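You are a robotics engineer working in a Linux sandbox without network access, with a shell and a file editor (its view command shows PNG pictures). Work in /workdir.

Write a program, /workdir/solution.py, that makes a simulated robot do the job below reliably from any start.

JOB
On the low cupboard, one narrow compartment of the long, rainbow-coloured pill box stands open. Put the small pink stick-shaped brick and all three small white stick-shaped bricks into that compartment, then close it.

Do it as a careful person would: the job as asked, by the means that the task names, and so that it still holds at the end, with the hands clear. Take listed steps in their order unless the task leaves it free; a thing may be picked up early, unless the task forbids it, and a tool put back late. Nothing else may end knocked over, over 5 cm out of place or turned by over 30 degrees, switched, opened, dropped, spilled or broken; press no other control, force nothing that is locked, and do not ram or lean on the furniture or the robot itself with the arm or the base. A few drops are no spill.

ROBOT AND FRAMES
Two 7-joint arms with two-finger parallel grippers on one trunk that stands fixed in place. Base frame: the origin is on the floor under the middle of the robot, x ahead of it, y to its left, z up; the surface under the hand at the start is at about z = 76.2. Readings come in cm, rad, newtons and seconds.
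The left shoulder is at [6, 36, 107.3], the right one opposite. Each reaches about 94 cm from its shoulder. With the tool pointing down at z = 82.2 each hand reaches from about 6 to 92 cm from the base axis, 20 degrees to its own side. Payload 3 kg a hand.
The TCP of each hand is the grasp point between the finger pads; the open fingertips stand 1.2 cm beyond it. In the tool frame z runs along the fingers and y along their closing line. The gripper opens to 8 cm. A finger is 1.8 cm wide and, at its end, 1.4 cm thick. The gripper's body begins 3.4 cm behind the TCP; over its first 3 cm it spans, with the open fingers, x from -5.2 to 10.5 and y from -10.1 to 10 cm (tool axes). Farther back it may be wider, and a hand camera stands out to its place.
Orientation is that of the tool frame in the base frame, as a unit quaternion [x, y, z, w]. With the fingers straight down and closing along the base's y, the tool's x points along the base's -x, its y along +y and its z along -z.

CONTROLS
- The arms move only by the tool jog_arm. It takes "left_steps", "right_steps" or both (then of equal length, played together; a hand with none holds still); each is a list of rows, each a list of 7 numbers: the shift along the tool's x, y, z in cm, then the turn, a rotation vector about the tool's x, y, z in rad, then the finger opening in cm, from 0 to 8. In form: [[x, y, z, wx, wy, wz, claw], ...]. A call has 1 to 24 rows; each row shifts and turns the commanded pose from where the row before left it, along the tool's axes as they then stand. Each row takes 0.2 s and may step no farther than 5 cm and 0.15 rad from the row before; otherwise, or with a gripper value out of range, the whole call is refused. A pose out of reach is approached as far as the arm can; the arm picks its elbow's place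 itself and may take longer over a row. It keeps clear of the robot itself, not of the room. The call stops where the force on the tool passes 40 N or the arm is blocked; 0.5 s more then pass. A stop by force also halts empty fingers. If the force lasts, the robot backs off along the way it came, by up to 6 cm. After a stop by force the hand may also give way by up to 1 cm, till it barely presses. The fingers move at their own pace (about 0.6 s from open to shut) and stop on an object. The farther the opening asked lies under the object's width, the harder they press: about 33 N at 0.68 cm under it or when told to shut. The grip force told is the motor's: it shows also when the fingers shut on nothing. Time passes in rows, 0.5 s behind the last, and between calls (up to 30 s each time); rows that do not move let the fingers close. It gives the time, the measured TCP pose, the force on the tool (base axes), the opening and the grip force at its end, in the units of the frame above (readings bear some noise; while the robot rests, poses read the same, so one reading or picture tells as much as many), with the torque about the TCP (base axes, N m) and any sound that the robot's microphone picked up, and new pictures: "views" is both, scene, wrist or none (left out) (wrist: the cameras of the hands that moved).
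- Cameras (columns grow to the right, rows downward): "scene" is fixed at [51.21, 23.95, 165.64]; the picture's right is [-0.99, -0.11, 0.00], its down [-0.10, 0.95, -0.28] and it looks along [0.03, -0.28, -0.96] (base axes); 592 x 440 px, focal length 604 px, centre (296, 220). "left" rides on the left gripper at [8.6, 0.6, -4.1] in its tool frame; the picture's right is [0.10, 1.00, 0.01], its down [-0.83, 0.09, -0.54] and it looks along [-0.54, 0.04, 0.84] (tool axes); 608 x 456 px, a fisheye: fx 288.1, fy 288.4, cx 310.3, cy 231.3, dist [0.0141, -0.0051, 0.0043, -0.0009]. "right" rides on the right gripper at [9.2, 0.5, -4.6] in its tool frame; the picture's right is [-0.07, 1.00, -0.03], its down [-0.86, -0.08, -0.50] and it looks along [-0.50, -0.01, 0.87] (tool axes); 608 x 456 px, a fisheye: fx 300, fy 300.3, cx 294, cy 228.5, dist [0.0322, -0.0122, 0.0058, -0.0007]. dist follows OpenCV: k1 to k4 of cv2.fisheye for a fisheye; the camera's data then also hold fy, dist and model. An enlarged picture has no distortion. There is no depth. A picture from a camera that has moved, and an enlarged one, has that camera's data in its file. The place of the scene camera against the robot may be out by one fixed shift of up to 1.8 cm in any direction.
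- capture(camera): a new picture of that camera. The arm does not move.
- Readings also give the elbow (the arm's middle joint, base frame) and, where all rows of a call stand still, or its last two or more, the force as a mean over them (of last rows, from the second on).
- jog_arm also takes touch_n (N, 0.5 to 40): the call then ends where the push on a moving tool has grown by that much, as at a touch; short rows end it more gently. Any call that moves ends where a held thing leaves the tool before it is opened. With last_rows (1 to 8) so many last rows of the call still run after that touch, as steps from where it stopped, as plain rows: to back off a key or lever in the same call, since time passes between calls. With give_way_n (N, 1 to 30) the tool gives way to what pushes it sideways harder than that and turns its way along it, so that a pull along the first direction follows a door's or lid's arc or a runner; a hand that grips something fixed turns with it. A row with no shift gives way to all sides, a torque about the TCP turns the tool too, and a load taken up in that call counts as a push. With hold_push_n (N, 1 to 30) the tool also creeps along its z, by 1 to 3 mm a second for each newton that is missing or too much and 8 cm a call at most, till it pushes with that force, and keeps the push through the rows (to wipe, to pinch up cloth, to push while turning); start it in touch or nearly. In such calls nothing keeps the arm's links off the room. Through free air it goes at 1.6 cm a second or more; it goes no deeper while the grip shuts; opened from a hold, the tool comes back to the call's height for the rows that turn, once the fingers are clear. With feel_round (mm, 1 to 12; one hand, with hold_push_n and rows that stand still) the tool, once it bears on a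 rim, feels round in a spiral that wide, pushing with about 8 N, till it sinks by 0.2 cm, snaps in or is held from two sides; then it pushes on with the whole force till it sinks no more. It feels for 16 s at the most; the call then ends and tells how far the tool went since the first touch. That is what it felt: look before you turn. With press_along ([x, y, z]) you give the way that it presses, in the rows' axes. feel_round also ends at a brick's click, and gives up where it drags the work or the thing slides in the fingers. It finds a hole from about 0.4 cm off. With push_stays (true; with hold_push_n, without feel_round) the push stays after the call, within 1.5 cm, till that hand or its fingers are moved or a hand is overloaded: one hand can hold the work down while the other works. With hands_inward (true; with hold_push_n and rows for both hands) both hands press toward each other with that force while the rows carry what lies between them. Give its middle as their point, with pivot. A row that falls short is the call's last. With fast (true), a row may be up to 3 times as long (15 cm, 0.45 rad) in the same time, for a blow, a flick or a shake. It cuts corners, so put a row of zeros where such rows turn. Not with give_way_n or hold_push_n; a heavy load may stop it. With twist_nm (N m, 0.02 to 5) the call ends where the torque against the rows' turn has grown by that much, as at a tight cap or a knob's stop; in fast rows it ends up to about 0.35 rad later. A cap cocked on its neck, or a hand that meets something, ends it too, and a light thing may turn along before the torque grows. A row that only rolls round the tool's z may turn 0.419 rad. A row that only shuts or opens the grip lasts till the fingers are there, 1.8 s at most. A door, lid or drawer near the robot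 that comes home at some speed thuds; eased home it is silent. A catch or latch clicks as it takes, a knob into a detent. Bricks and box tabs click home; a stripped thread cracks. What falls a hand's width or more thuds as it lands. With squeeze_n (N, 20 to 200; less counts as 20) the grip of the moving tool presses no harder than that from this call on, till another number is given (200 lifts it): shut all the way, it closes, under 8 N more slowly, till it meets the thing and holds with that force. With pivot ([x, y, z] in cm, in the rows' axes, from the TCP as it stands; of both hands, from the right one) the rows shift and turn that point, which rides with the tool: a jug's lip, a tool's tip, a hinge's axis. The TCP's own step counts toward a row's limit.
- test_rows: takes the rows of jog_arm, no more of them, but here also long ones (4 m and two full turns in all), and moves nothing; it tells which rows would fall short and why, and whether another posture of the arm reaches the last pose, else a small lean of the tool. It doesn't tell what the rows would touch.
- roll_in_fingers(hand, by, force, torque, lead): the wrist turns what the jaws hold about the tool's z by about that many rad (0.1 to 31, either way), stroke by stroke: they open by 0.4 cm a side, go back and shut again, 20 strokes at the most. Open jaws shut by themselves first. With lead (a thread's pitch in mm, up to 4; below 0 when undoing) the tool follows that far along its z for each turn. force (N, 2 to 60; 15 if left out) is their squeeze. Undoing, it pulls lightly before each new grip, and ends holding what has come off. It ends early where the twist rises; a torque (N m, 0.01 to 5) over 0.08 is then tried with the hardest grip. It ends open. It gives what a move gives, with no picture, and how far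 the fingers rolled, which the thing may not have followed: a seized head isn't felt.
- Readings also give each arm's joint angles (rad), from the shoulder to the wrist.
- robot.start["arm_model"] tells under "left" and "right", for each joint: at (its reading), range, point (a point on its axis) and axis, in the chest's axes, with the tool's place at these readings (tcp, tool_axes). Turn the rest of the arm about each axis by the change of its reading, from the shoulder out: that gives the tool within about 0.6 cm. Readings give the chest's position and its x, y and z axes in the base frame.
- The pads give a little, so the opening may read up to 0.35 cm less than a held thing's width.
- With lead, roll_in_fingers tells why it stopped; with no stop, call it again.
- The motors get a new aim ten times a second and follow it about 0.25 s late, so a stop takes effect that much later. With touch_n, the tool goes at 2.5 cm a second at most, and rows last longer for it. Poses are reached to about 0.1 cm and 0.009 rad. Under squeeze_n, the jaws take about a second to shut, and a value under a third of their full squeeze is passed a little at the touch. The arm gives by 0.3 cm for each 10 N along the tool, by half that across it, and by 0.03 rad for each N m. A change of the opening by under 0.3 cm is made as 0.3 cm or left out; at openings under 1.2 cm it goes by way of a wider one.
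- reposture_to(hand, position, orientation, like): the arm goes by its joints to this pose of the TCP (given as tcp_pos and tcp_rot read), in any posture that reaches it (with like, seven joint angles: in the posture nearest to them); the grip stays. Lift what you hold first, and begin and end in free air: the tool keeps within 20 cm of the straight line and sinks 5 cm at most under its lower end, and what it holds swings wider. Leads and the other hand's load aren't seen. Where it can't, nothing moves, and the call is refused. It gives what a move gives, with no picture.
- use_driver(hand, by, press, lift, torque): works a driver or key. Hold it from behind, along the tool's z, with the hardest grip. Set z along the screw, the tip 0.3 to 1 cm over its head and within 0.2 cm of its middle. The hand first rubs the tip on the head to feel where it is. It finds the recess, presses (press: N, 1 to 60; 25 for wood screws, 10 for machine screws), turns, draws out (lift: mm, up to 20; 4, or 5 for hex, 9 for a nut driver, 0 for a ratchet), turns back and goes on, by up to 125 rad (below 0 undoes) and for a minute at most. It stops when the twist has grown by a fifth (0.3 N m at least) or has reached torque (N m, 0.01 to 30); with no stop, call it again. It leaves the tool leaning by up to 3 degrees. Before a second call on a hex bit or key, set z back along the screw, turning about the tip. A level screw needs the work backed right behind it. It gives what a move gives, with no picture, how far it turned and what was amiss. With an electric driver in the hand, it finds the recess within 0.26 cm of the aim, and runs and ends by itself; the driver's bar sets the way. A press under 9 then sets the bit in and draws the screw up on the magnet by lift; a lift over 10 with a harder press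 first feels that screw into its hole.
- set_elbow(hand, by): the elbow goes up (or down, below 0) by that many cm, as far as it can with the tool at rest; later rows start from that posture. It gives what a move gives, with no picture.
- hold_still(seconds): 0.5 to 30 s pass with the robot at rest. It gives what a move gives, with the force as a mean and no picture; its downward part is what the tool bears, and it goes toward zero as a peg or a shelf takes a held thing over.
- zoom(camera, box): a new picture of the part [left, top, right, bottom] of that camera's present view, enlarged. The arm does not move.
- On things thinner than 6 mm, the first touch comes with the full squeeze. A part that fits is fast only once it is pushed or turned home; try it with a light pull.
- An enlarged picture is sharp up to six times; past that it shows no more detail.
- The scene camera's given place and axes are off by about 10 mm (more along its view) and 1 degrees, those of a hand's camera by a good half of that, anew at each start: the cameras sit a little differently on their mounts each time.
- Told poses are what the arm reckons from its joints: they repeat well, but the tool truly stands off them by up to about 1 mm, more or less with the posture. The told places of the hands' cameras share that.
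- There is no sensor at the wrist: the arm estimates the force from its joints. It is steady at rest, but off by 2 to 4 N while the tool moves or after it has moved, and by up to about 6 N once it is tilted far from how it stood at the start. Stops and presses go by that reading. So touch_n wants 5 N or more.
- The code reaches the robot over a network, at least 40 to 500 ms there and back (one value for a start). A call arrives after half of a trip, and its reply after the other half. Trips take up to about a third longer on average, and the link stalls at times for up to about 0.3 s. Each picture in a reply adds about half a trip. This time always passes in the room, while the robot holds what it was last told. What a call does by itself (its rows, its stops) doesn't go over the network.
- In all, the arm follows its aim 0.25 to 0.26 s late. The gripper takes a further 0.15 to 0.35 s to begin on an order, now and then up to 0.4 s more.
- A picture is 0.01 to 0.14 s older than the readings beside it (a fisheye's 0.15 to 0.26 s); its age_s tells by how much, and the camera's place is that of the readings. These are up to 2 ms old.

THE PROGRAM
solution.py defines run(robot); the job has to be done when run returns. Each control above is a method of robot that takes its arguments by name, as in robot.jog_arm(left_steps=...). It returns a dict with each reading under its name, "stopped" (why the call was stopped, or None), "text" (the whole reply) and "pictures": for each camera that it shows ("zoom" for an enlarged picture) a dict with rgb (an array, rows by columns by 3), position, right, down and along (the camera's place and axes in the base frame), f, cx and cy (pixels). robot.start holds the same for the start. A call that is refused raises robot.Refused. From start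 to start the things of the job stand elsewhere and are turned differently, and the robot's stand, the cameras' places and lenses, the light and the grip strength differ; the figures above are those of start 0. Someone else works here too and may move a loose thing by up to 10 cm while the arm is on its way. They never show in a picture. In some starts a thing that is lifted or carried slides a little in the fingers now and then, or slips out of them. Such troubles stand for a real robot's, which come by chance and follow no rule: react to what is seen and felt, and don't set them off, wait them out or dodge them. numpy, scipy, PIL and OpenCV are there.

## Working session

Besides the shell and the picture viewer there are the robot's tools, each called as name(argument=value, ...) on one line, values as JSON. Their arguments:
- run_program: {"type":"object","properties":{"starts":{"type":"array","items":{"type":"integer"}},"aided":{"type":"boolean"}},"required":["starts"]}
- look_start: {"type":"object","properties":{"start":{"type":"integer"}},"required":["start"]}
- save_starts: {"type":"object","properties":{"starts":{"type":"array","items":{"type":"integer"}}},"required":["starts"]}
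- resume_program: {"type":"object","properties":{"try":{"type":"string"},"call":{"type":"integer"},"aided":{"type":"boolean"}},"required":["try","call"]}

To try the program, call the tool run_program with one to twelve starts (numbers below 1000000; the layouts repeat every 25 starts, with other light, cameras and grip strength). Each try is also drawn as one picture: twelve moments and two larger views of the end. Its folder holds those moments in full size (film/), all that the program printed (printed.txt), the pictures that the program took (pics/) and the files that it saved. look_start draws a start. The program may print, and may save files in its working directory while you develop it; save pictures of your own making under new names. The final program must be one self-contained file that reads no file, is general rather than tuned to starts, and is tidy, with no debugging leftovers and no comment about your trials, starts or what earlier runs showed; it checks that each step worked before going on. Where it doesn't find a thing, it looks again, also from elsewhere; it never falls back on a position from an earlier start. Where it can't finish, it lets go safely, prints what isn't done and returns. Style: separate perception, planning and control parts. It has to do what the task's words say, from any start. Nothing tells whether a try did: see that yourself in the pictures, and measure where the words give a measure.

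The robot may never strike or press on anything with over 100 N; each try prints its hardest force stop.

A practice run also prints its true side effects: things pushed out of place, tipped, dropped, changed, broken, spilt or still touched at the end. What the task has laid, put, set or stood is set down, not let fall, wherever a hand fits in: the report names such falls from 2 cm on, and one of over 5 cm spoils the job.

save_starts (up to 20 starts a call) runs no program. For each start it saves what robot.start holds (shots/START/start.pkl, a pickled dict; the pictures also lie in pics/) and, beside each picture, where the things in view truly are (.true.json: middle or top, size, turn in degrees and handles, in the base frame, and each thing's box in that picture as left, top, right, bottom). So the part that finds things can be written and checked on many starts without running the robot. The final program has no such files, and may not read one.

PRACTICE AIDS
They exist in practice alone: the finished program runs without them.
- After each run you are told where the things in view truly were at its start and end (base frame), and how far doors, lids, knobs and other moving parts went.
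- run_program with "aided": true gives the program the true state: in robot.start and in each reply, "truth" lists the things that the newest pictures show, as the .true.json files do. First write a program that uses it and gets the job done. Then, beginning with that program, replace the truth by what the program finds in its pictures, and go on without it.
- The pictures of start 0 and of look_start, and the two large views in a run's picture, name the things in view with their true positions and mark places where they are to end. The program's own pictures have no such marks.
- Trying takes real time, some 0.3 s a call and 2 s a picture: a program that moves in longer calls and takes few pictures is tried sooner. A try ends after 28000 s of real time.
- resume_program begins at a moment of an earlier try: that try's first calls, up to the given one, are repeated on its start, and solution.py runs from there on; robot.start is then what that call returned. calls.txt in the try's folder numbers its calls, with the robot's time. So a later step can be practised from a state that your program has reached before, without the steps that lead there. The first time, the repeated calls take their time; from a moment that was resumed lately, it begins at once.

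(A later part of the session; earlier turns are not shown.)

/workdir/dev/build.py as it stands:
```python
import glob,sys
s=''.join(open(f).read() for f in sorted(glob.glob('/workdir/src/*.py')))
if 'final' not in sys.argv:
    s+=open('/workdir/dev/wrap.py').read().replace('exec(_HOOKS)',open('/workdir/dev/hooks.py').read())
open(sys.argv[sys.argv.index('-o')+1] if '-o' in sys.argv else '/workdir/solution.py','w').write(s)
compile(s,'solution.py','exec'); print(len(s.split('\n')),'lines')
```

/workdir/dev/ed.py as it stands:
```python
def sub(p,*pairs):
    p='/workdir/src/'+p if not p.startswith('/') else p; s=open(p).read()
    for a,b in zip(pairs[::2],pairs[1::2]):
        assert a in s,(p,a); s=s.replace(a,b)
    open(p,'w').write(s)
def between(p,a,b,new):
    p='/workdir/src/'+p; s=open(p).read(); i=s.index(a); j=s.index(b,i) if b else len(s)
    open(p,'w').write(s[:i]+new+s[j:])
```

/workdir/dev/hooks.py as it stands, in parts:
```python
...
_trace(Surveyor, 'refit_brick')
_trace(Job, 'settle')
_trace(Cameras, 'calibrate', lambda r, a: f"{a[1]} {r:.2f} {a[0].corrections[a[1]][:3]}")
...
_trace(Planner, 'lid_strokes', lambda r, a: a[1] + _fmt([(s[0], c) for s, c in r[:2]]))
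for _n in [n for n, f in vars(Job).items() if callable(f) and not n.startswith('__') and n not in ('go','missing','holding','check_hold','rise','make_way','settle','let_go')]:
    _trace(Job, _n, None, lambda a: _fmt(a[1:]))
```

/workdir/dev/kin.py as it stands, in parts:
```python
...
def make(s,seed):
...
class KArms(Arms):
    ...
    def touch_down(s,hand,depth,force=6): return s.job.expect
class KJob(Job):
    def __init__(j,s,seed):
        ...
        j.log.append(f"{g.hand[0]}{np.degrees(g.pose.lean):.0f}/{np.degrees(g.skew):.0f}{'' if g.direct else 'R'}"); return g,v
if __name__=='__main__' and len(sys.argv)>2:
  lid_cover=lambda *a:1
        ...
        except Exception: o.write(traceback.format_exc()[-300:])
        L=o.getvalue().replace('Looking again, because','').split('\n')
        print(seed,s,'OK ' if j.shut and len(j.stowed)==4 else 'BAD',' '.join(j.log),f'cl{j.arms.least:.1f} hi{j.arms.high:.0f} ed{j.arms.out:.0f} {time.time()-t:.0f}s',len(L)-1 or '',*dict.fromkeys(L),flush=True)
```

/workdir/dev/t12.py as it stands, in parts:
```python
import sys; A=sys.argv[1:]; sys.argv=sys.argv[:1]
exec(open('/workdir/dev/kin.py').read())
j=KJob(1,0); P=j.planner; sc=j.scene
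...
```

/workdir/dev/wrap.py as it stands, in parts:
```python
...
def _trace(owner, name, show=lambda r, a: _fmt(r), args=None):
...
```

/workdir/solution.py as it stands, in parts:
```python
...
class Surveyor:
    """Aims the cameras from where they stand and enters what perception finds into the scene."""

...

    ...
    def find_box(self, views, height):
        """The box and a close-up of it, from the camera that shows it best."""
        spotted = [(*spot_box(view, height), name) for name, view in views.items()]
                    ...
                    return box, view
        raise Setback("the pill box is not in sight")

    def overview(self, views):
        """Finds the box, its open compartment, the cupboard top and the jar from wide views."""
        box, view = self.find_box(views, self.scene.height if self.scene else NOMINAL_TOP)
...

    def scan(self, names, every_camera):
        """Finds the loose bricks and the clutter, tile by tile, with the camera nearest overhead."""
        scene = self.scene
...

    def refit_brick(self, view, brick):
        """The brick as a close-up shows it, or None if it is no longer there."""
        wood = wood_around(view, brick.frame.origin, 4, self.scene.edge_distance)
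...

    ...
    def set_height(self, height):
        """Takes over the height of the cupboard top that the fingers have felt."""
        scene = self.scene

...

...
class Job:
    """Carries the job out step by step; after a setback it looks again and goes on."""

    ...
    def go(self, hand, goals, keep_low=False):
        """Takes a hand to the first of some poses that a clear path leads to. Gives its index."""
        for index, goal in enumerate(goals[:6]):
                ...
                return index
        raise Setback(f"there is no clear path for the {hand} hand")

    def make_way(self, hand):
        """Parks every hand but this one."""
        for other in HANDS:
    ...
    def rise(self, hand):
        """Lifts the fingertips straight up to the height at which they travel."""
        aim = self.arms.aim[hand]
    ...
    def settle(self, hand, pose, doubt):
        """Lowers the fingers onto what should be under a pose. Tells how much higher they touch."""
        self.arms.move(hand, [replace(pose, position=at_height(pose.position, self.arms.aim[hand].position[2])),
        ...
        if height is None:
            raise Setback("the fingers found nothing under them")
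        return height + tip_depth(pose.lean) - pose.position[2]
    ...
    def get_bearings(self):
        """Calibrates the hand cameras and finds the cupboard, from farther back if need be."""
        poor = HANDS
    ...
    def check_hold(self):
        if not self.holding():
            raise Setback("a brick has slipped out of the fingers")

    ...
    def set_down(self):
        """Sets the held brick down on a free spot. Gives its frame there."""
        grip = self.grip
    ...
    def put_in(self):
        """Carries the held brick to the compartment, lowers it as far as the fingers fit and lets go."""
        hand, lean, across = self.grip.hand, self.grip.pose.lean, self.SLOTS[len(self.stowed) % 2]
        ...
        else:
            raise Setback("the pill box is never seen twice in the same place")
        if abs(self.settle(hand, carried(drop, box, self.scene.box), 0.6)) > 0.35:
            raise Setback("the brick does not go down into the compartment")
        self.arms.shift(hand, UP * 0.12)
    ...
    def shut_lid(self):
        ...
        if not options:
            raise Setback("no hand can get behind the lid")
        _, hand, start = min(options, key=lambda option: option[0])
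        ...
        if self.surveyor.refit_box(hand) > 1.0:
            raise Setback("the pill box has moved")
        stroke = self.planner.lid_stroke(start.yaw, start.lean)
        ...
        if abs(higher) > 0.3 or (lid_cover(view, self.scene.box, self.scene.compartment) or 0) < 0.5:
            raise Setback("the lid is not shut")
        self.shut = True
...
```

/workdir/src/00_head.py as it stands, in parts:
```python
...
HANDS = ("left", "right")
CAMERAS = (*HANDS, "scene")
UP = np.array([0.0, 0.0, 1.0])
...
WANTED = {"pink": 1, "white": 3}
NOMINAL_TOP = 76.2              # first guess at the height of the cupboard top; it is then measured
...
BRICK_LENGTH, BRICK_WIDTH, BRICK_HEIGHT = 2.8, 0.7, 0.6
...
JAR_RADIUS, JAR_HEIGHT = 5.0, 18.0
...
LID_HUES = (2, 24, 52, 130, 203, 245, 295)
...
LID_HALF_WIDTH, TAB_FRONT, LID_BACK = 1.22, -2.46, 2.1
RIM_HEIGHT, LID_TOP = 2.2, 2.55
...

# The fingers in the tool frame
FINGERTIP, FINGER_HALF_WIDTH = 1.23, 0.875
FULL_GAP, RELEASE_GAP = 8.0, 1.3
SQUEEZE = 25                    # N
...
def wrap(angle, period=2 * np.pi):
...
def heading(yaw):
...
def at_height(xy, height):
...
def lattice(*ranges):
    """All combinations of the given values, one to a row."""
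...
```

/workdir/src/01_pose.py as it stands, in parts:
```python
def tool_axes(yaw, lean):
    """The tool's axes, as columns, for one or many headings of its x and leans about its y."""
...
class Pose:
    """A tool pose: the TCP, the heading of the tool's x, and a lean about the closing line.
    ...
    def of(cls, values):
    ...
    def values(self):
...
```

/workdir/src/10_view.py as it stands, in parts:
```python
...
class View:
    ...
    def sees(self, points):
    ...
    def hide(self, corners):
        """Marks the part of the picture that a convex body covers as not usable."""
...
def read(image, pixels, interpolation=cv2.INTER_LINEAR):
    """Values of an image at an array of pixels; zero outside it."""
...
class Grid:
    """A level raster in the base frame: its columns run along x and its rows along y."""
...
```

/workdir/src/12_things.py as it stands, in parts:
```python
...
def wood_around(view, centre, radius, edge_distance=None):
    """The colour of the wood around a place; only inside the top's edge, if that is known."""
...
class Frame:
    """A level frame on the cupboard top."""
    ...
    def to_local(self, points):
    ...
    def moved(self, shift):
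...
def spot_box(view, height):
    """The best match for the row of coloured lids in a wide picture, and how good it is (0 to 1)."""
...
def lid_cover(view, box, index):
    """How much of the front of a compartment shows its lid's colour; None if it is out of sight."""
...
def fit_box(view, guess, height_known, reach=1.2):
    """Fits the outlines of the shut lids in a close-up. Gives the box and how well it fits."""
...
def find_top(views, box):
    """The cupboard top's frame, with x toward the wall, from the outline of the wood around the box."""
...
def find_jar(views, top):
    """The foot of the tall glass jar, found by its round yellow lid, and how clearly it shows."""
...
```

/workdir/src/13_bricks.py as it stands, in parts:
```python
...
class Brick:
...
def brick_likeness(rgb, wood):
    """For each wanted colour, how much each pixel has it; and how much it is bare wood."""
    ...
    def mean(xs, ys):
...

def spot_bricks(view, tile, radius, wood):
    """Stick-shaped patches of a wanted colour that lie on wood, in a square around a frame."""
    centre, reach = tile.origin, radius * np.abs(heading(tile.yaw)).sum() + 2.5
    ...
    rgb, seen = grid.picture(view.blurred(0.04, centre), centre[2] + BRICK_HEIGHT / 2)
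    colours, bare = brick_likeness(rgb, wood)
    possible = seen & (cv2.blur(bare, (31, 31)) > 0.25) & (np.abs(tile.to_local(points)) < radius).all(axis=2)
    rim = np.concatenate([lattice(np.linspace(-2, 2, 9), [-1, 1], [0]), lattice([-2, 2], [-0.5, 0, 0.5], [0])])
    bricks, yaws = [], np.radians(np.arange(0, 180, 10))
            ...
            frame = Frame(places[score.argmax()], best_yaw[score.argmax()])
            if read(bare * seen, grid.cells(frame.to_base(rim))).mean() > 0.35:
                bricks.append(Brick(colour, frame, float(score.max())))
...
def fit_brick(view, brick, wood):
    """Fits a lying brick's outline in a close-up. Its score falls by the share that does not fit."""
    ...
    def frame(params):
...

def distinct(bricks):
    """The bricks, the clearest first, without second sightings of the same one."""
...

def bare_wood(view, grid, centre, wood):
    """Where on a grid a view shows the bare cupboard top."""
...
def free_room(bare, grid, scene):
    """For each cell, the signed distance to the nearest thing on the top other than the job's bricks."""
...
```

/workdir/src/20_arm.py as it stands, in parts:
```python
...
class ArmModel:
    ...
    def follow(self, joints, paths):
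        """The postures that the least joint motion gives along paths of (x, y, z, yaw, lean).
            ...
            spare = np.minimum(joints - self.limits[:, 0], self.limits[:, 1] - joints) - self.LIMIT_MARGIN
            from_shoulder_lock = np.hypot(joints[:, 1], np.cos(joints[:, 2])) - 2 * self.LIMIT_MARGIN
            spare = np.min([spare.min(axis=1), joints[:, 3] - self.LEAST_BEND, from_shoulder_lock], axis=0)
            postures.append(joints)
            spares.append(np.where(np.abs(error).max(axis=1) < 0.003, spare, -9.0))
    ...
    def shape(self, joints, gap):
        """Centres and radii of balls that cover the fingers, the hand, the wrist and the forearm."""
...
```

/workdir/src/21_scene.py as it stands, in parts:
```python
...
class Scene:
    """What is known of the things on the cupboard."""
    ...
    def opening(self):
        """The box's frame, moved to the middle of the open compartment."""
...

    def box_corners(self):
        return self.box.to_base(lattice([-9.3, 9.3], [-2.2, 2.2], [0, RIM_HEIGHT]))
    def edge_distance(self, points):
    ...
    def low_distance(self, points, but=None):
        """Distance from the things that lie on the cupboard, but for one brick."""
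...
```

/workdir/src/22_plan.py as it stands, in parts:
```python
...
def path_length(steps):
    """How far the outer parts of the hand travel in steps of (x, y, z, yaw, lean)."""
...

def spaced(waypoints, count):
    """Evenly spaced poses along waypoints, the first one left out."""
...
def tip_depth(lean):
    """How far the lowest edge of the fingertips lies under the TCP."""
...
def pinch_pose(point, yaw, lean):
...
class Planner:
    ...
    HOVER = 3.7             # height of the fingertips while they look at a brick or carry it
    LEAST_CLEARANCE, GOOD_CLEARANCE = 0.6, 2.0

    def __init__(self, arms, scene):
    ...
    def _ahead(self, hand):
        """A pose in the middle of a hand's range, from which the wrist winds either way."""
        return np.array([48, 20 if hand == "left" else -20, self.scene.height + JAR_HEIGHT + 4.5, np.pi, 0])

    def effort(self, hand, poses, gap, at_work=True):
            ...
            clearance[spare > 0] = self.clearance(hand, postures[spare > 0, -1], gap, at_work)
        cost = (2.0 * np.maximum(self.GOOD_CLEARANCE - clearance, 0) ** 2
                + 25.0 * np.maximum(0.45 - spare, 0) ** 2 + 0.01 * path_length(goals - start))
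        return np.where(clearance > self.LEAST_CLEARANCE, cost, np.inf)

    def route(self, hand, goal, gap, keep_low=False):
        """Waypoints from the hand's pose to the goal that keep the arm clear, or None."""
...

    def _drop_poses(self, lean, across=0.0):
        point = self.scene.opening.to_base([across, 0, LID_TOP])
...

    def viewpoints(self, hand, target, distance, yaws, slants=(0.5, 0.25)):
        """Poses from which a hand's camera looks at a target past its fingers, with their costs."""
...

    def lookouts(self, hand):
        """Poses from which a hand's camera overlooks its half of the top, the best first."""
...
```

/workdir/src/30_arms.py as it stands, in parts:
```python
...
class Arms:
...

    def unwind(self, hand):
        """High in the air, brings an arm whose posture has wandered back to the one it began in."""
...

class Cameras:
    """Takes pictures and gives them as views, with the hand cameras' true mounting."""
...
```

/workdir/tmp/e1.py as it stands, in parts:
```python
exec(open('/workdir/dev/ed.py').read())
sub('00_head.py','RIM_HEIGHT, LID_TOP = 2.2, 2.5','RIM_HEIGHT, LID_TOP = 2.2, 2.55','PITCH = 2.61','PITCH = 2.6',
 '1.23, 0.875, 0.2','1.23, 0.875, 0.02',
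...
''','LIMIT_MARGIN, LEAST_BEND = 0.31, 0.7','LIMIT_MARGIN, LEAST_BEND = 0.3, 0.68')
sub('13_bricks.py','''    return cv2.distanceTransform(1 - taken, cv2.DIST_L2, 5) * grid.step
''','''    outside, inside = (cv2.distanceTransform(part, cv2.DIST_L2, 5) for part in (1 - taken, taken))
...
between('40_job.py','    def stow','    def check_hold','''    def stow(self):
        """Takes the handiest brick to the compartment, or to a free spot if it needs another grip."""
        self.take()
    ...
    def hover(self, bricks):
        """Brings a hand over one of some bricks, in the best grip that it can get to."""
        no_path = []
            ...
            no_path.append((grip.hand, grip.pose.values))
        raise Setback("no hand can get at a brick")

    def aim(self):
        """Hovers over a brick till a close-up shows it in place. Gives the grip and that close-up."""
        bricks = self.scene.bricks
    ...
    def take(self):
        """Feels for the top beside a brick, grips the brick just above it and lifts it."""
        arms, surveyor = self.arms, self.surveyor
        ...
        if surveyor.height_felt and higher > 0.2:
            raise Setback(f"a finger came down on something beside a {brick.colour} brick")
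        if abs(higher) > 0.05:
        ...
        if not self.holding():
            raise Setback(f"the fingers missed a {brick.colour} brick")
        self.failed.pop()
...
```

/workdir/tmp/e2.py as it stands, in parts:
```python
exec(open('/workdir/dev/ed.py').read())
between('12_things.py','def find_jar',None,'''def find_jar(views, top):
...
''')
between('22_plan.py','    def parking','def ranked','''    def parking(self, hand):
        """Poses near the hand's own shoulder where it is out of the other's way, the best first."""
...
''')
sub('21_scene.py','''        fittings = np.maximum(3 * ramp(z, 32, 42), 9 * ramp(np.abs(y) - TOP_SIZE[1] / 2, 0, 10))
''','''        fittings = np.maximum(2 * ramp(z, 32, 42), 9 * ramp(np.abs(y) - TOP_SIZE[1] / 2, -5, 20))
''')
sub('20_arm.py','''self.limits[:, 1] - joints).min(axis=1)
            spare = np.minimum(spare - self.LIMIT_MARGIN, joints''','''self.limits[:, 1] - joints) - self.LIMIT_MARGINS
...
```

```bash
cd /workdir; python - <<'E'
exec(open('dev/ed.py').read())
# ---- arm model
sub('20_arm.py','''            from_shoulder_lock = np.hypot(joints[:, 1], np.cos(joints[:, 2])) - 2 * self.LIMIT_MARGIN
            spare = np.min([spare.min(axis=1), joints[:, 3] - self.LEAST_BEND, from_shoulder_lock], axis=0)
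''','''            from_singular = 6 * np.sqrt(np.linalg.eigvalsh(damped)[:, 0]) - 0.12
            spare = np.min([spare.min(axis=1), joints[:, 3] - self.LEAST_BEND, from_singular], axis=0)
''')
# ---- planner
between('22_plan.py','    def route(self','    def _drop_poses','''    def route(self, hand, goal, gap, carrying=False):
        """Waypoints from the hand's pose to the goal that keep the arm clear, or None."""
        start, end = self.arms.aim[hand].values, goal.values
        margin, best = self.LEAST_CLEARANCE - 0.2, None
        for routes in self._routes(hand, start, end, carrying):
            if carrying:
                routes.sort(key=self._carrying_cost)
            for batch in filter(None, (routes[:1], routes[1:40], routes[40:])):
                count = int(max(route_length(way) for way in batch) / 1.3) + 3
                paths = np.array([[start, *spaced(way, count)] for way in batch])
                postures, spare = self.arms.models[hand].follow(self.arms.joints(hand), paths)
                for index in np.flatnonzero(spare.min(axis=1) > min(spare[0, 0], 0) - 0.03):
                    left = self._margin(hand, paths[index], postures[index], spare[index], gap)
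                    if left > margin:
                        margin, best = left, [Pose.of(values) for values in batch[index][1:]]
                    if margin == np.inf:
                        return best
            if carrying and margin > 1.0:
                break
        return best

    def _margin(self, hand, path, postures, spare, gap):
        """The room that is left where a path is tighter than its ends need; infinite if it is nowhere."""
        clearance = self.clearance(hand, postures, gap, with_other=True)
        from_ends = np.minimum(path_length(path - path[0]) / 8 + clearance[0],
                               path_length(path - path[-1]) / 8 + clearance[-1])
        cramped = spare.min() < min(spare[0], spare[-1], 0.2) - 0.03
        return clearance[clearance < np.minimum(from_ends - 0.15, 1.6)].min(
            initial=0.6 + 6 * max(spare.min(), 0) if cramped else np.inf)

    def _carrying_cost(self, way):
        """Over bare wood is the best way, since a brick that slips there can be picked up again."""
        points = at_height(spaced(way, 50), self.scene.height)
        room = np.minimum(self.scene.low_distance(points), self.scene.edge_distance(points) - 2)
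        return route_length(way) * (1 + 6 * np.mean(room < 1.0))

    def _routes(self, hand, start, end, carrying):
        """Groups of waypoint lists to try, the lowest group and its shortest list first."""
        def over(height, vias):
            return [np.array([start, *([*via[:2], height, *via[3:]] for via in (start, *stops, end)), end])
                    for stops in vias]

        span, vias = np.arange(-18, 19, 4.5), [()]
        for middle in (start + end) / 2 + lattice(span, span, [0], [0], [0]):
            if not carrying or self.scene.edge_distance(middle[:3]) > 2:
                vias += [(middle,), ([*middle[:3], *start[3:]], [*middle[:3], *end[3:]])]
        low = max(start[2], end[2])
        heights = sorted({max(low, self.scene.height + rise) for rise in (self.OVER_LID, self.OVER_JAR)})
        if carrying:
            heights.insert(0, low)
        elif path_length(end - start) < 8:
            yield [np.array([start, end])]
        for height in heights:
            yield sorted(over(height, vias), key=route_length)
        yield [np.array([start, end]), *over(heights[-1], [(self._ahead(hand),)])]

    def wandering(self, hand):
        """How far an arm's joints have wandered from the posture that it would take up directly."""
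        model = self.arms.models[hand]
        path = spaced([self.arms.first_aim[hand].values, self.arms.aim[hand].values], 20)
        postures, spare = model.follow(model.rest, path[None])
        return (self.arms.joints(hand) - postures[0, -1]) * (spare[0, -1] > 0)

    def easier_posture(self, hand):
        """A step back from a posture that has wandered, with the tool in place; None if there is none."""
        joints, wandering = self.arms.joints(hand), self.wandering(hand)
        guess = joints - wandering / max(np.abs(wandering).max() / 0.5, 1)
        postures, spare = self.arms.models[hand].follow(guess, np.tile(self.arms.aim[hand].values, (1, 2, 1)))
        sweep = np.linspace(joints, postures[0, -1], 7)
        clear = self.clearance(hand, sweep, self.arms.gap(hand), with_other=True).min() > self.GOOD_CLEARANCE
        return sweep[-1] if clear and spare[0, -1] > 0 and np.abs(sweep[-1] - joints).max() > 0.2 else None

''')
sub('22_plan.py','''def spaced(waypoints''','''def route_length(waypoints):
    return path_length(np.diff(waypoints, axis=0)).sum()


def spaced(waypoints''',
'''    LEAST_CLEARANCE, GOOD_CLEARANCE = 0.6, 2.0
''','''    OVER_LID, OVER_JAR = 10.0, JAR_HEIGHT + 4.5
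    LEAST_CLEARANCE, GOOD_CLEARANCE = 0.3, 2.0
''','self.scene.height + JAR_HEIGHT + 4.5, np.pi, 0]','self.scene.height + self.OVER_JAR, np.pi, 0]',
'''cost = (2.0 * np.maximum(self.GOOD_CLEARANCE - clearance, 0) ** 2
''','''cost = (2.0 * np.maximum(self.GOOD_CLEARANCE - clearance, 0) ** 2 + 20.0 * np.maximum(0.8 - clearance, 0)
''')
between('22_plan.py','    def viewpoints','    def lookouts','''    def viewpoints(self, target):
        """The hand that can best look down on a place from nearby, and its poses for that."""
        poses = [Pose(target + 24 * (np.sin(slant) * heading(yaw) + np.cos(slant) * UP)
                      - tool_axes(yaw, lean) @ HAND_CAMERA, yaw, lean)
                 for slant, lean in ((0.15, 0.0), (0.45, 0.0), (0.7, -0.25)) for yaw in windings(0.0, np.pi / 6)]
        oblique = 0.5 * (target[2] + 24 - np.array([pose.position[2] for pose in poses]))
        costs = {hand: self.effort(hand, poses, FULL_GAP, at_work=False) + oblique for hand in HANDS}
        hand = min(HANDS, key=lambda name: costs[name].min())
        return hand, ranked(poses, costs[hand])

''')
sub('00_head.py','FULL_GAP, RELEASE_GAP','HAND_CAMERA = np.array([8.8, 0.0, -4.4])\nFULL_GAP, RELEASE_GAP','# The fingers in the tool frame','# The hand in the tool frame')
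between('30_arms.py','    def unwind','class Cameras','''    def reposture(self, hand, joints):
        """Takes up another posture with the tool where it is."""
        aim = self.aim[hand]
        with contextlib.suppress(self.robot.Refused):
            self.readings = self.robot.reposture_to(hand=hand, position=aim.position.tolist(), like=joints.tolist(),
                                                    orientation=Rotation.from_matrix(aim.axes).as_quat().tolist())
            self._aim_at_reading(hand)


''')
# ---- bricks
sub('13_bricks.py','''def spot_bricks(view, tile, radius, wood):
    """Stick-shaped patches of a wanted colour that lie on wood, in a square around a frame."""''','''def spot_bricks(view, tile, radius, wood, on_wood=True):
    """Stick-shaped patches of a wanted colour in a square around a frame, and at its height."""''',
'''    colours, bare = brick_likeness(rgb, wood)
    possible = seen & (cv2.blur(bare, (31, 31)) > 0.25)''','''    colours, bare = brick_likeness(rgb, wood)
    ground = bare if on_wood else np.ones_like(bare)
    possible = seen & (cv2.blur(ground, (31, 31)) > 0.25)''','read(bare * seen, grid','read(ground * seen, grid')
between('13_bricks.py','def distinct','def bare_wood','''def same_place(one, other):
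    return np.linalg.norm((one.origin - other.origin)[:2]) < 1.5 and abs(wrap(one.yaw - other.yaw, np.pi)) < 0.3


def distinct(bricks):
    """The clear ones among some bricks, the clearest first, without second sightings of the same one."""
    kept = []
    for brick in sorted(bricks, key=lambda found: -found.score):
        if brick.score > 0.55 and not any(same_place(brick.frame, other.frame) for other in kept):
            kept.append(brick)
    return kept


''')
sub('21_scene.py','''    def box_corners(self):''','''    def lies_on_top(self, frame):
        """Whether something lies on the cupboard top itself, not on another thing."""
        return frame.origin[2] < self.height + 1.0

    def box_corners(self):''')
E
cat > src/31_survey.py <<'E'
# ======================================================================================
# Control: keeping the scene up to date
# ======================================================================================

class Surveyor:
    """Aims the cameras from where they stand and enters what perception finds into the scene."""

    TILE = 11.5             # half the side of the patch of the top that one close-up covers

    def __init__(self, cameras):
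        self.cameras = cameras
        self.scene = None
        self.first_views = []
        self.height_felt = False
        self.mirages = []   # frames at which a closer look has found no brick

    def tiles(self):
        return self.scene.top.to_base(lattice([-10.5, 10.5], [-33.75, -11.25, 11.25, 33.75], [0]))

    def close_box(self, name, guess, margin):
        corners = lattice([-9.3 - margin, 9.3 + margin], [-2.5 - margin, 2.2 + margin], [LID_TOP])
        return self.cameras.close_up(name, guess.to_base(corners))

    def find_box(self, views, height):
        """The box and a close-up of it, from the camera that shows it best."""
        spotted = [(*spot_box(view, height), name) for name, view in views.items()]
        for guess, score, name in sorted(spotted, key=lambda found: 0.25 * (found[2] == "scene") - found[1]):
            if score > 0.3:
                view = self.close_box(name, guess, 2.5)
                box, quality = fit_box(view, spot_box(view, height)[0], self.height_felt)
                if quality > 0.35:
                    return box, view
        raise Setback("the pill box is not in sight")

    def overview(self, views):
        """Finds the box, its open compartment, the cupboard top and the jar from wide views."""
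        box, view = self.find_box(views, self.scene.height if self.scene else NOMINAL_TOP)
        covers = [lid_cover(view, box, index) for index in range(len(LID_HUES))]
        covers = [1.0 if cover is None else cover for cover in covers]
        compartment = self.scene.compartment if self.scene and min(covers) > 0.3 else int(np.argmin(covers))
        all_views = [*views.values(), *self.first_views]
        self.first_views = self.first_views or all_views
        top = find_top(all_views, box)
        jar, clearness = find_jar(views.values(), top)
        if clearness < 0.5:
            jar, clearness = find_jar(all_views, top)
        self.scene = Scene(top, box, compartment, jar if clearness > 0.3 else None)

    def scan(self, names, every_camera):
        """Finds the loose bricks and the clutter, tile by tile, with the camera nearest overhead."""
        scene = self.scene
        grid = Grid(scene.top.origin - 52, scene.top.origin + 52, 0.2)
        bare, found = np.zeros(grid.xy.shape[:2], np.uint8), []
        outlooks = {name: self.cameras.outlook(name) for name in names}
        for centre in self.tiles():
            tile = Frame(centre, scene.top.yaw)
            corners = tile.to_base(lattice([-1, 1], [-1, 1], [0]) * (self.TILE + 2.5))
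            able = [name for name in names if outlooks[name].sees(np.array([centre, *corners])).sum() > 1]
            able.sort(key=lambda name: np.linalg.norm(outlooks[name].position - centre))
            for name in able if every_camera else able[:1]:
                view = self.cameras.close_up(name, corners)
                wood = wood_around(view, centre, self.TILE, scene.edge_distance)
                bare |= bare_wood(view, grid, centre, wood)
                view.hide(scene.box_corners())
                found += self._bricks(view, tile, self.TILE + 1, wood, True)
        scene.bricks = distinct(self._doubted(found))
        scene.grid, scene.room = grid, free_room(bare, grid, scene)

    def _bricks(self, view, tile, radius, wood, on_wood):
        return [fit_brick(view, brick, wood) for brick in spot_bricks(view, tile, radius, wood, on_wood)
                if self.scene.edge_distance(brick.frame.origin) > -1]

    def _doubted(self, bricks):
        return [replace(brick, score=brick.score - 0.12 * sum(same_place(brick.frame, old) for old in self.mirages))
                for brick in bricks]

    def inspect(self, hand, centre):
        """The bricks that a near look finds around a place, on the wood or on top of other things."""
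        scene, tile = self.scene, Frame(centre, self.scene.top.yaw)
        view = self.cameras.close_up(hand, tile.to_base(lattice([-1, 1], [-1, 1], [0]) * self.TILE))
        wood = wood_around(view, centre, self.TILE, scene.edge_distance)
        raised = self.raised_bricks(view, tile, self.TILE)
        view.hide(scene.box_corners())
        return distinct(self._doubted(self._bricks(view, tile, self.TILE, wood, True))) or raised

    def raised_bricks(self, view, tile, radius):
        """The bricks that lie on the box or on the clutter; those in the compartment are left out."""
        scene, found = self.scene, []
        wood = wood_around(view, tile.origin, radius, scene.edge_distance)
        for brick in self._bricks(view, tile.moved(UP * LID_TOP), radius, wood, False):
            beside = (np.abs(scene.box.to_local(brick.frame.origin)[:2]) - [9.2, 2.0]).max()
            if beside < 0:
                borne = abs(scene.opening.to_local(brick.frame.origin)[0]) > LID_HALF_WIDTH
            else:
                borne = beside > 4 and scene.low_distance(at_height(brick.frame.origin, scene.height)[None])[0] < -1
            if borne:
                found.append(brick)
        return distinct(self._doubted(found))

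    def refit_brick(self, view, brick):
        """The brick as a close-up shows it, or None if it is no longer there."""
        wood = wood_around(view, brick.frame.origin, 5, self.scene.edge_distance)
        found = distinct(self._bricks(view, brick.frame, 2.5, wood, self.scene.lies_on_top(brick.frame)))
        return min((other for other in found if other.colour == brick.colour), default=None,
                   key=lambda other: np.linalg.norm(other.frame.origin - brick.frame.origin))

    def refit_box(self, hand):
        """Measures the box with a camera near it. Gives that close-up, or None if the box has moved."""
        old, ends = self.scene.box, [[-3, 0, 0], [3, 0, 0]]
        view = self.close_box(hand, old, 0.5)
        self.scene.box, quality = fit_box(view, old, self.height_felt)
        if quality < 0.5:
            self.scene.box = old
            self.scene.box = self.find_box({name: self.cameras.wide(name) for name in CAMERAS}, self.scene.height)[0]
            return None
        return view if np.linalg.norm(self.scene.box.to_base(ends) - old.to_base(ends), axis=1).max() < 1.0 else None

    def correct_height(self, by):
        """Takes over the height of the cupboard top that the fingers have felt."""
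        scene, shift = self.scene, UP * by
        scene.top, scene.box = scene.top.moved(shift), scene.box.moved(shift)
        scene.bricks = [replace(brick, frame=brick.frame.moved(shift)) for brick in scene.bricks]
        self.height_felt = True


E
cat > src/40_job.py <<'E'
# ======================================================================================
# Control: getting about
# ======================================================================================

class Pilot:
    """Takes the hands about the scene on planned paths, one at a time."""

    def __init__(self, arms, surveyor):
        self.arms, self.surveyor = arms, surveyor

    @property
    def planner(self):
        return Planner(self.arms, self.surveyor.scene)

    def try_to_go(self, hand, goal, claw, carrying=False):
        """Takes a hand to a pose with this opening, if a clear path leads there. Tells whether one did."""
        way = self.planner.route(hand, goal, self.arms.gap(hand) if carrying else claw, carrying)
        if way:
            self.arms.set_claw(hand, claw)
            self.arms.move(hand, way, pace=0.5 if carrying else 0.7)
        return bool(way)

    def go(self, hand, goals, carrying=False):
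        """Takes a hand to the first of some poses that a clear path leads to. Gives its index."""
        no_path = []
        for index, goal in enumerate(goals):
            if len(no_path) < 12 and all(path_length(goal.values - values) > 5 for values in no_path):
                if self.try_to_go(hand, goal, self.arms.claw[hand], carrying):
                    return index
                no_path.append(goal.values)
        raise Setback(f"there is no clear path for the {hand} hand")

    def make_way(self, hand):
        """Parks every hand but this one."""
        for other in HANDS:
            if other != hand and self.arms.busy in (None, other):
                self.go(other, self.planner.parking(other))
                self.unwind(other)
        self.arms.busy = hand

    def unwind(self, hand):
        """If an arm's posture has wandered, lifts its hand into free air and brings the posture back."""
        if np.abs(self.planner.wandering(hand)).max() > 0.3:
            aim = self.arms.aim[hand]
            lift = self.surveyor.scene.height + Planner.OVER_LID + 1 - aim.position[2]
            if lift <= 0 or self.try_to_go(hand, aim.moved(UP * lift), self.arms.claw[hand]):
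                for _ in range(6):
                    posture = self.planner.easier_posture(hand)
                    if posture is None:
                        break
                    self.arms.reposture(hand, posture)

    def rise(self, hand):
        """Lifts the fingertips straight up to the height at which they travel."""
        aim = self.arms.aim[hand]
        lift = self.surveyor.scene.height + Planner.HOVER + tip_depth(aim.lean) - aim.position[2]
        if lift > 0.2:
            self.arms.shift(hand, UP * lift)

    def settle(self, hand, pose, doubt):
        """Lowers the fingers onto what should be under a pose. Tells how much higher they touch."""
        self.arms.move(hand, [replace(pose, position=at_height(pose.position, self.arms.aim[hand].position[2])),
                              pose.moved(UP * doubt)], pace=0.2, touch_n=12)
        height = self.arms.touch_down(hand, doubt + max(doubt, 1.0))
        if height is None:
            raise Setback("the fingers found nothing under them")
        return height + tip_depth(pose.lean) - pose.position[2]


# ======================================================================================
# Control: the job
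# ======================================================================================

class Job:
    """Carries the job out step by step; after a setback it looks again and goes on."""

    MOST_ROUNDS = 12
    SLOTS = (-0.55, 0.55)   # places across the compartment; the bricks go in two layers

    def __init__(self, robot):
        self.mishaps = (Setback, robot.Refused)
        self.arms = Arms(robot)
        self.cameras = Cameras(robot, self.arms)
        self.surveyor = Surveyor(self.cameras)
        self.pilot = Pilot(self.arms, self.surveyor)
        self.grip = None    # on the brick that is held
        self.stowed = []    # colours of the bricks in the compartment
        self.slipped = []   # bricks, each at the place where it left the fingers
        self.failed = []    # poses at which a grip has failed
        self.shut = False

    @property
    def scene(self):
        return self.surveyor.scene

    @property
    def planner(self):
        return self.pilot.planner

    def wanted(self, beside=()):
        """The colours of the bricks that are neither in the compartment nor among the given ones."""
        known = self.stowed + [brick.colour for brick in beside]
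        return [colour for colour, count in WANTED.items() for _ in range(count - known.count(colour))]

    def carry_out(self):
        for _ in range(self.MOST_ROUNDS):
            try:
                if not self.work():
                    break
            except self.mishaps as mishap:
                print(f"Looking again: {mishap}")
        self.withdraw()

    def work(self):
        """Looks at the scene and does what it calls for. Tells whether another look is needed."""
        if not self.scene:
            self.get_bearings()
        self.back_off()
        self.survey()
        if self.scene.bricks or not self.wanted() and not self.shut_lid():
            for _ in range(3 * len(self.scene.bricks)):
                if self.scene.bricks:
                    self.stow()
            return True
        return False

    def back_off(self):
        """Gets the fingers clear of the things and sets down what they hold."""
        if self.arms.busy:
            self.pilot.rise(self.arms.busy)
        if self.holding():
            self.set_down()

    def withdraw(self):
        """Leaves both hands empty and away from the things."""
        with contextlib.suppress(*self.mishaps):
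            self.back_off()
        with contextlib.suppress(*self.mishaps):
            if self.holding():
                self.let_go(self.grip.gap)
            if self.scene:
                self.pilot.make_way(None)

    def report(self):
        if self.shut:
            return "The four bricks are in the compartment and its lid is shut."
        left = [f"a {colour} brick is not in the compartment" for colour in self.wanted()]
        return "Not done: " + "; ".join([*left, "the lid is not shut."])

    # ---- Looking

    def get_bearings(self):
        """Calibrates the hand cameras and finds the cupboard, from farther back if need be."""
        poor = HANDS
        for look, step in ((self.cameras.outlook, 1), (self.cameras.wide, 1), (self.cameras.wide, -2)):
            poor = [hand for hand in poor if self.cameras.calibrate(hand) < 0.7]
            with contextlib.suppress(Setback):
                self.surveyor.overview({name: look(name) for name in CAMERAS})
            for hand in HANDS:
                self.arms.shift(hand, step * np.array([-4, 0, 7]), pace=0.7)
            if self.scene and not poor:
                return
        if not self.scene:
            raise Setback("the pill box is not in sight")

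    def survey(self):
        """Looks over the whole top, and more closely if a brick is wanted and none is in sight."""
        first = self.arms.busy or HANDS[int(self.scene.top.origin[1] < 0)]
        self.arms.busy = None
        for hand in (first, other_hand(first)):
            self.pilot.go(hand, self.planner.lookouts(hand))
            self.arms.set_claw(hand, FULL_GAP)
            self.pilot.unwind(hand)
        self.surveyor.overview({hand: self.cameras.wide(hand) for hand in HANDS})
        self.surveyor.scan(HANDS, every_camera=False)
        self.scene.bricks = self.credible(self.scene.bricks)
        if self.wanted() and not self.scene.bricks:
            self.search()

    def credible(self, bricks):
        """As many of the clearest bricks as are wanted, and any other that is beyond doubt."""
        kept = []
        for brick in bricks:
            if brick.colour in self.wanted(kept) or brick.score > 0.8:
                kept.append(brick)
        return kept

    def search(self):
        """Looks down on one place after another till a wanted brick shows."""
        scene = self.scene
        likely = [*(brick.frame.origin for brick in self.slipped), scene.box.origin]
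        for place in [*likely, *self.surveyor.tiles()]:
            hand, poses = self.planner.viewpoints(place)
            if poses:
                self.pilot.make_way(hand)
                self.pilot.go(hand, poses)
                scene.bricks = self.credible(self.surveyor.inspect(hand, place))
                if scene.bricks:
                    return
        for brick in self.slipped:
            over_compartment = (np.abs(scene.opening.to_local(brick.frame.origin)[:2]) < [2.5, 3.5]).all()
            if over_compartment and brick.colour in self.wanted():
                print(f"A {brick.colour} brick that slipped over the compartment is nowhere outside it.")
                self.stowed.append(brick.colour)

    # ---- Bricks

    def stow(self):
        """Takes the handiest brick to the compartment, or to a free spot if it needs another grip."""
        self.take()
        hand, brick = self.grip.hand, self.grip.brick
        if self.grip.direct:
            self.put_in()
            self.stowed.append(brick.colour)
        else:
            self.scene.bricks.append(replace(brick, frame=self.set_down()))
        self.pilot.unwind(hand)

    def hover(self, bricks):
        """Brings a hand over one of some bricks, in the best grip that it can get to."""
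        no_path = []
        for grip in self.planner.grips(bricks, self.failed):
            if len(no_path) < 16 and all(other.hand != grip.hand or path_length(other.pose.values - grip.pose.values) > 4
                                         for other in no_path):
                self.pilot.make_way(grip.hand)
                in_the_way = grip.pose.lean > 0.55      # the camera then looks down between the fingers
                if self.pilot.try_to_go(grip.hand, grip.pose.moved(UP * Planner.HOVER), max(grip.gap, 4 * in_the_way)):
                    return grip
                no_path.append(grip)
        raise Setback("no hand can get at a brick")

    def aim(self):
        """Hovers over a brick till a close-up shows it in place. Gives the grip and that close-up."""
        bricks = self.scene.bricks
        for _ in range(3):
            grip = self.hover(bricks)
            brick = grip.brick
            view = self.cameras.close_up(grip.hand, brick.frame.origin + lattice([-3.5, 3.5], [-3.5, 3.5], [0]))
            seen = self.surveyor.refit_brick(view, brick)
            if not seen:
                self.failed.append(grip.pose)
                self.surveyor.mirages.append(brick.frame)
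                break
            self.scene.bricks.remove(brick)
            pose = carried(grip.pose, brick.frame, seen.frame)
            if path_length(pose.values - grip.pose.values) < 1.2:
                return replace(grip, pose=pose, brick=seen), view
            bricks = [seen]
            self.scene.bricks.append(seen)
        raise Setback(f"a {brick.colour} brick is not where it was seen")

    def take(self):
        """Feels for the top beside a brick, grips the brick just above it and lifts it."""
        arms, surveyor = self.arms, self.surveyor
        grip, view = self.aim()
        hand, pose, brick = grip.hand, grip.pose, grip.brick
        on_top = self.scene.lies_on_top(brick.frame)
        self.failed.append(pose)
        arms.set_claw(hand, grip.gap)
        higher = self.pilot.settle(hand, pose, 0.9 if surveyor.height_felt else 1.7)
        if surveyor.height_felt and higher > 0.2:
            raise Setback(f"a finger came down on something beside a {brick.colour} brick")
        if abs(higher) > 0.05:
            level = surveyor.refit_brick(view, replace(brick, frame=brick.frame.moved(UP * higher))) or brick
            pose = carried(pose, brick.frame, level.frame)
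        arms.move(hand, [arms.aim[hand].moved(UP * 0.15), pose.moved(UP * (higher + 0.15))], pace=0.1)
        straight = arms.set_claw(hand, 0.0) < BRICK_WIDTH + 0.15
        if arms.gap(hand) < EMPTY_GAP:
            raise Setback(f"the fingers missed a {brick.colour} brick")
        self.grip = replace(grip, skew=0.0 if straight else grip.skew, direct=grip.direct and straight)
        self.failed.pop()
        if on_top:
            surveyor.correct_height(higher)
        self.pilot.rise(hand)

    def holding(self):
        """Whether the fingers are still on the brick; notes the place if it has just left them."""
        if self.grip and self.arms.gap(self.grip.hand) < EMPTY_GAP:
            place = Frame(at_height(self.arms.position(self.grip.hand), self.scene.height), 0.0)
            self.slipped.append(replace(self.grip.brick, frame=place))
            self.grip = None
        return self.grip is not None

    def check_hold(self):
        if not self.holding():
            raise Setback("a brick has slipped out of the fingers")

    def let_go(self, gap):
        self.check_hold()
        hand, self.grip = self.grip.hand, None
        self.arms.set_claw(hand, gap)
        self.pilot.rise(hand)

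    def set_down(self):
        """Sets the held brick down on a free spot. Gives its frame there."""
        grip = self.grip
        poses = self.planner.relays(grip)
        pose = poses[self.pilot.go(grip.hand, [pose.moved(UP * Planner.HOVER) for pose in poses], carrying=True)]
        self.pilot.settle(grip.hand, pose, 0.9)
        self.arms.shift(grip.hand, UP * 0.15)
        self.let_go(grip.gap)
        return Frame(at_height(pose.position, self.scene.height), pose.yaw + grip.skew)

    def put_in(self):
        """Carries the held brick to the compartment, lowers it as far as the fingers fit and lets go."""
        hand, lean, across = self.grip.hand, self.grip.pose.lean, self.SLOTS[len(self.stowed) % 2]
        for _ in range(4):
            box, drops = self.scene.box, self.planner.drops(hand, lean, across)
            drop = drops[self.pilot.go(hand, [self.planner.before_box(pose) for pose in drops], carrying=True)]
            self.check_hold()
            if self.surveyor.refit_box(hand):
                break
        else:
            raise Setback("the pill box is never seen twice in the same place")
        if abs(self.pilot.settle(hand, carried(drop, box, self.scene.box), 0.6)) > 0.35:
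            raise Setback("the brick does not go down into the compartment")
        self.arms.shift(hand, UP * 0.12)
        self.let_go(RELEASE_GAP)
        self.arms.move(hand, [self.planner.before_box(drop)], pace=0.3)

    # ---- The lid

    def shut_lid(self):
        """Swings the lid down with shut fingers, unless a brick lies on the box. Tells whether it did."""
        arms, scene = self.arms, self.scene
        options = [(cost, hand, stroke[0]) for hand in HANDS for stroke, cost in self.planner.lid_strokes(hand)]
        for _, hand, start in sorted(options, key=lambda option: option[0]):
            self.pilot.make_way(hand)
            if self.pilot.try_to_go(hand, self.planner.over_lid(start), 0.0):
                break
        else:
            raise Setback("no hand can get behind the lid")
        view = self.surveyor.refit_box(hand)
        if not view:
            raise Setback("the pill box has moved")
        scene.bricks = self.credible(self.surveyor.raised_bricks(view, scene.box, 10))
        if not scene.bricks:
            stroke = self.planner.lid_stroke(start.yaw, start.lean)
            arms.move(hand, stroke[:1])
            arms.move(hand, stroke[1:2], pace=0.2, touch_n=8)
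            arms.move(hand, stroke[2:], pace=0.2, touch_n=20)
            self.press_lid(hand)
        return self.shut

    def press_lid(self, hand):
        """Presses the lid home, and checks by touch and by sight that it lies flush."""
        arms, scene, aim = self.arms, self.scene, self.arms.aim[hand]
        arms.shift(hand, UP * 1.5)
        pose = pinch_pose(scene.opening.to_base([0, -1.2, LID_TOP]), aim.yaw, aim.lean)
        higher = self.pilot.settle(hand, pose, 0.9)
        for force in (10, 20, 35):
            arms.touch_down(hand, 1.2, force)
            higher = arms.position(hand)[2] - pose.position[2]
            if higher < 0.15:
                break
        arms.shift(hand, UP * 4)
        view = self.surveyor.close_box(hand, scene.box, 0.5)
        if higher > 0.3 or (lid_cover(view, scene.box, scene.compartment) or 0) < 0.5:
            raise Setback("the lid is not shut")
        self.shut = True


E
cat > src/90_run.py <<'E'
def run(robot):
    job = Job(robot)
    job.carry_out()
    print(job.report())
E
python - <<'E'
exec(open('dev/ed.py').read())
sub('00_head.py','FULL_GAP, RELEASE_GAP = 8.0, 1.3','FULL_GAP, RELEASE_GAP, EMPTY_GAP = 8.0, 1.3, 0.25')
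sub('/workdir/dev/hooks.py',"_trace(Job, 'settle')","_trace(Pilot, 'settle')\n_trace(Pilot, 'unwind', lambda r, a: f'{a[1]} {a[0].arms.joints(a[1])}')\n_trace(Surveyor, 'inspect')\n_trace(Surveyor, 'raised_bricks')","'go','missing'","'wanted','credible','report'")
s=open('dev/kin.py').read()
i=s.index('class KJob'); j=s.index("if __name__")
s=s[:i]+'''class KPilot(Pilot):
    def settle(p,hand,pose,*a,**k):
        p.arms.job.expect=pose.position[2]-tip_depth(pose.lean); r=Pilot.settle(p,hand,pose,*a,**k); p.arms._play(hand,[pose]); return r
class KJob(Job):
    MOST_ROUNDS=6
    def __init__(j,s,seed):
        def rep(hand,like,**k):
            j.log.append('u'); return dict(j.arms.readings,**{hand+'_joint angles':like})
        j.log=[]; robot=type('R',(),{'start':start(s),'Refused':KeyError,'reposture_to':rep}); Job.__init__(j,robot); j.arms=a=KArms(robot); a.job=j; a.least=a.out=9; a.high=0; a.over=0
        S=j.surveyor; S.scene=make(s,seed); j.pilot=KPilot(a,S)
        j.cameras.calibrate=lambda h:1; j.cameras.wide=j.cameras.outlook=j.cameras.close_up=lambda *a:None
        S.overview=lambda *a:None; S.refit_box=lambda *a:1; S.refit_brick=lambda v,b:b; S.scan=lambda *a,**k:None; S.raised_bricks=S.inspect=lambda *a:[]
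        for h in HANDS: a.shift(h,[-4,0,7])
    def aim(j):
        g,v=Job.aim(j); j.width=0.58 if abs(g.skew)<0.6 else 2.7
        j.log.append(f"{g.hand[0]}{np.degrees(g.pose.lean):.0f}/{np.degrees(g.skew):.0f}{'' if g.direct else 'R'}"); return g,v
'''+s[j:]
s=s.replace("'Looking again, because'","'Looking again:'")
open('dev/kin.py','w').write(s)
E
export OMP_NUM_THREADS=1; (python dev/kin.py 0 2 > tmp/k0.txt & python dev/kin.py 2 4 > tmp/k1.txt; wait); cat tmp/k0.txt; grep -v "s *$" tmp/k1.txt
```

```text
0 0 OK  r0/0 r0/0 l0/0 u l-21/-20 u cl1.1 hi4 ed4 7s  
0 1 OK  l0/0 l0/0 u r0/0 u u l28/-70R u l0/0 cl1.2 hi4 ed8 10s  
0 2 OK  l0/0 u l0/0 l0/10 u r-14/0 u u u cl1.1 hi4 ed3 5s  
0 5 OK  r0/0 r0/0 r0/0 r0/0 cl1.2 hi4 ed2 4s  
0 7 OK  r0/0 r0/10 r0/0 r0/-30 u cl1.2 hi4 ed5 6s  
0 8 OK  l0/0 l0/0 l0/0 l-21/0 u u cl1.2 hi4 ed4 6s  
0 9 OK  l0/0 u l0/0 l0/30 r-28/-30 u u cl1.0 hi21 ed3 10s  
0 11 OK  r0/0 r0/0 r0/0 r-21/-20 u cl1.1 hi4 ed6 7s  
0 13 OK  r0/10 r0/0 r0/0 r0/0 u cl1.2 hi4 ed7 6s  
0 14 OK  r0/0 r0/0 r0/0 r0/0 cl1.3 hi4 ed8 4s  
0 17 OK  r-7/0 r14/0 u u u r21/0 r35/0 cl0.9 hi4 ed8 12s  
0 19 OK  r0/0 r0/0 r0/0 r0/0 cl1.2 hi4 ed5 5s  
1 0 OK  r0/0 r0/0 r0/-20 l-21/70R u u u l0/0 u cl0.4 hi4 ed4 11s  
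1 1 BAD l0/0 l0/0 u r-21/-30 u u cl1.5 hi4 ed9 10s 6  no hand can get at a brick 
1 2 OK  r0/0 r0/0 r0/0 u u l0/30 cl1.2 hi4 ed4 5s  
1 5 OK  r0/0 r0/0 r0/30 r-7/20 cl1.2 hi4 ed3 5s  
1 7 OK  r0/0 r0/0 r0/0 r0/-30 cl1.2 hi4 ed9 5s  
1 8 OK  l0/0 l0/0 l0/0 l0/-30 u cl1.2 hi4 ed7 4s  
1 9 OK  l0/0 l0/0 l0/0 l-14/0 u cl0.9 hi4 ed9 6s  
1 11 OK  r0/0 r0/-30 r-21/0 r7/10 cl1.0 hi4 ed4 8s  
1 13 OK  r0/0 r0/30 r0/0 u r0/0 u cl1.2 hi4 ed8 6s  
1 14 OK  r0/0 r0/0 r0/0 r0/0 cl1.3 hi4 ed8 4s  
1 17 OK  r-14/20 r-14/0 r-14/0 l-21/10 u u cl1.4 hi4 ed5 11s  
1 19 OK  r0/0 r0/0 r0/0 r-7/0 u cl1.2 hi4 ed5 5s  
```

```bash
cd /workdir; python - <<'E'
exec(open('dev/ed.py').read())
sub('40_job.py','''        higher = self.pilot.settle(hand, pose, 0.9)
        for force in (10, 20, 35):''','''        self.pilot.settle(hand, pose, 0.9)
        for force in (10, 20):''','if higher < 0.15:','if higher < 0.2:')
E
python dev/build.py
```

```text
1861 lines
```

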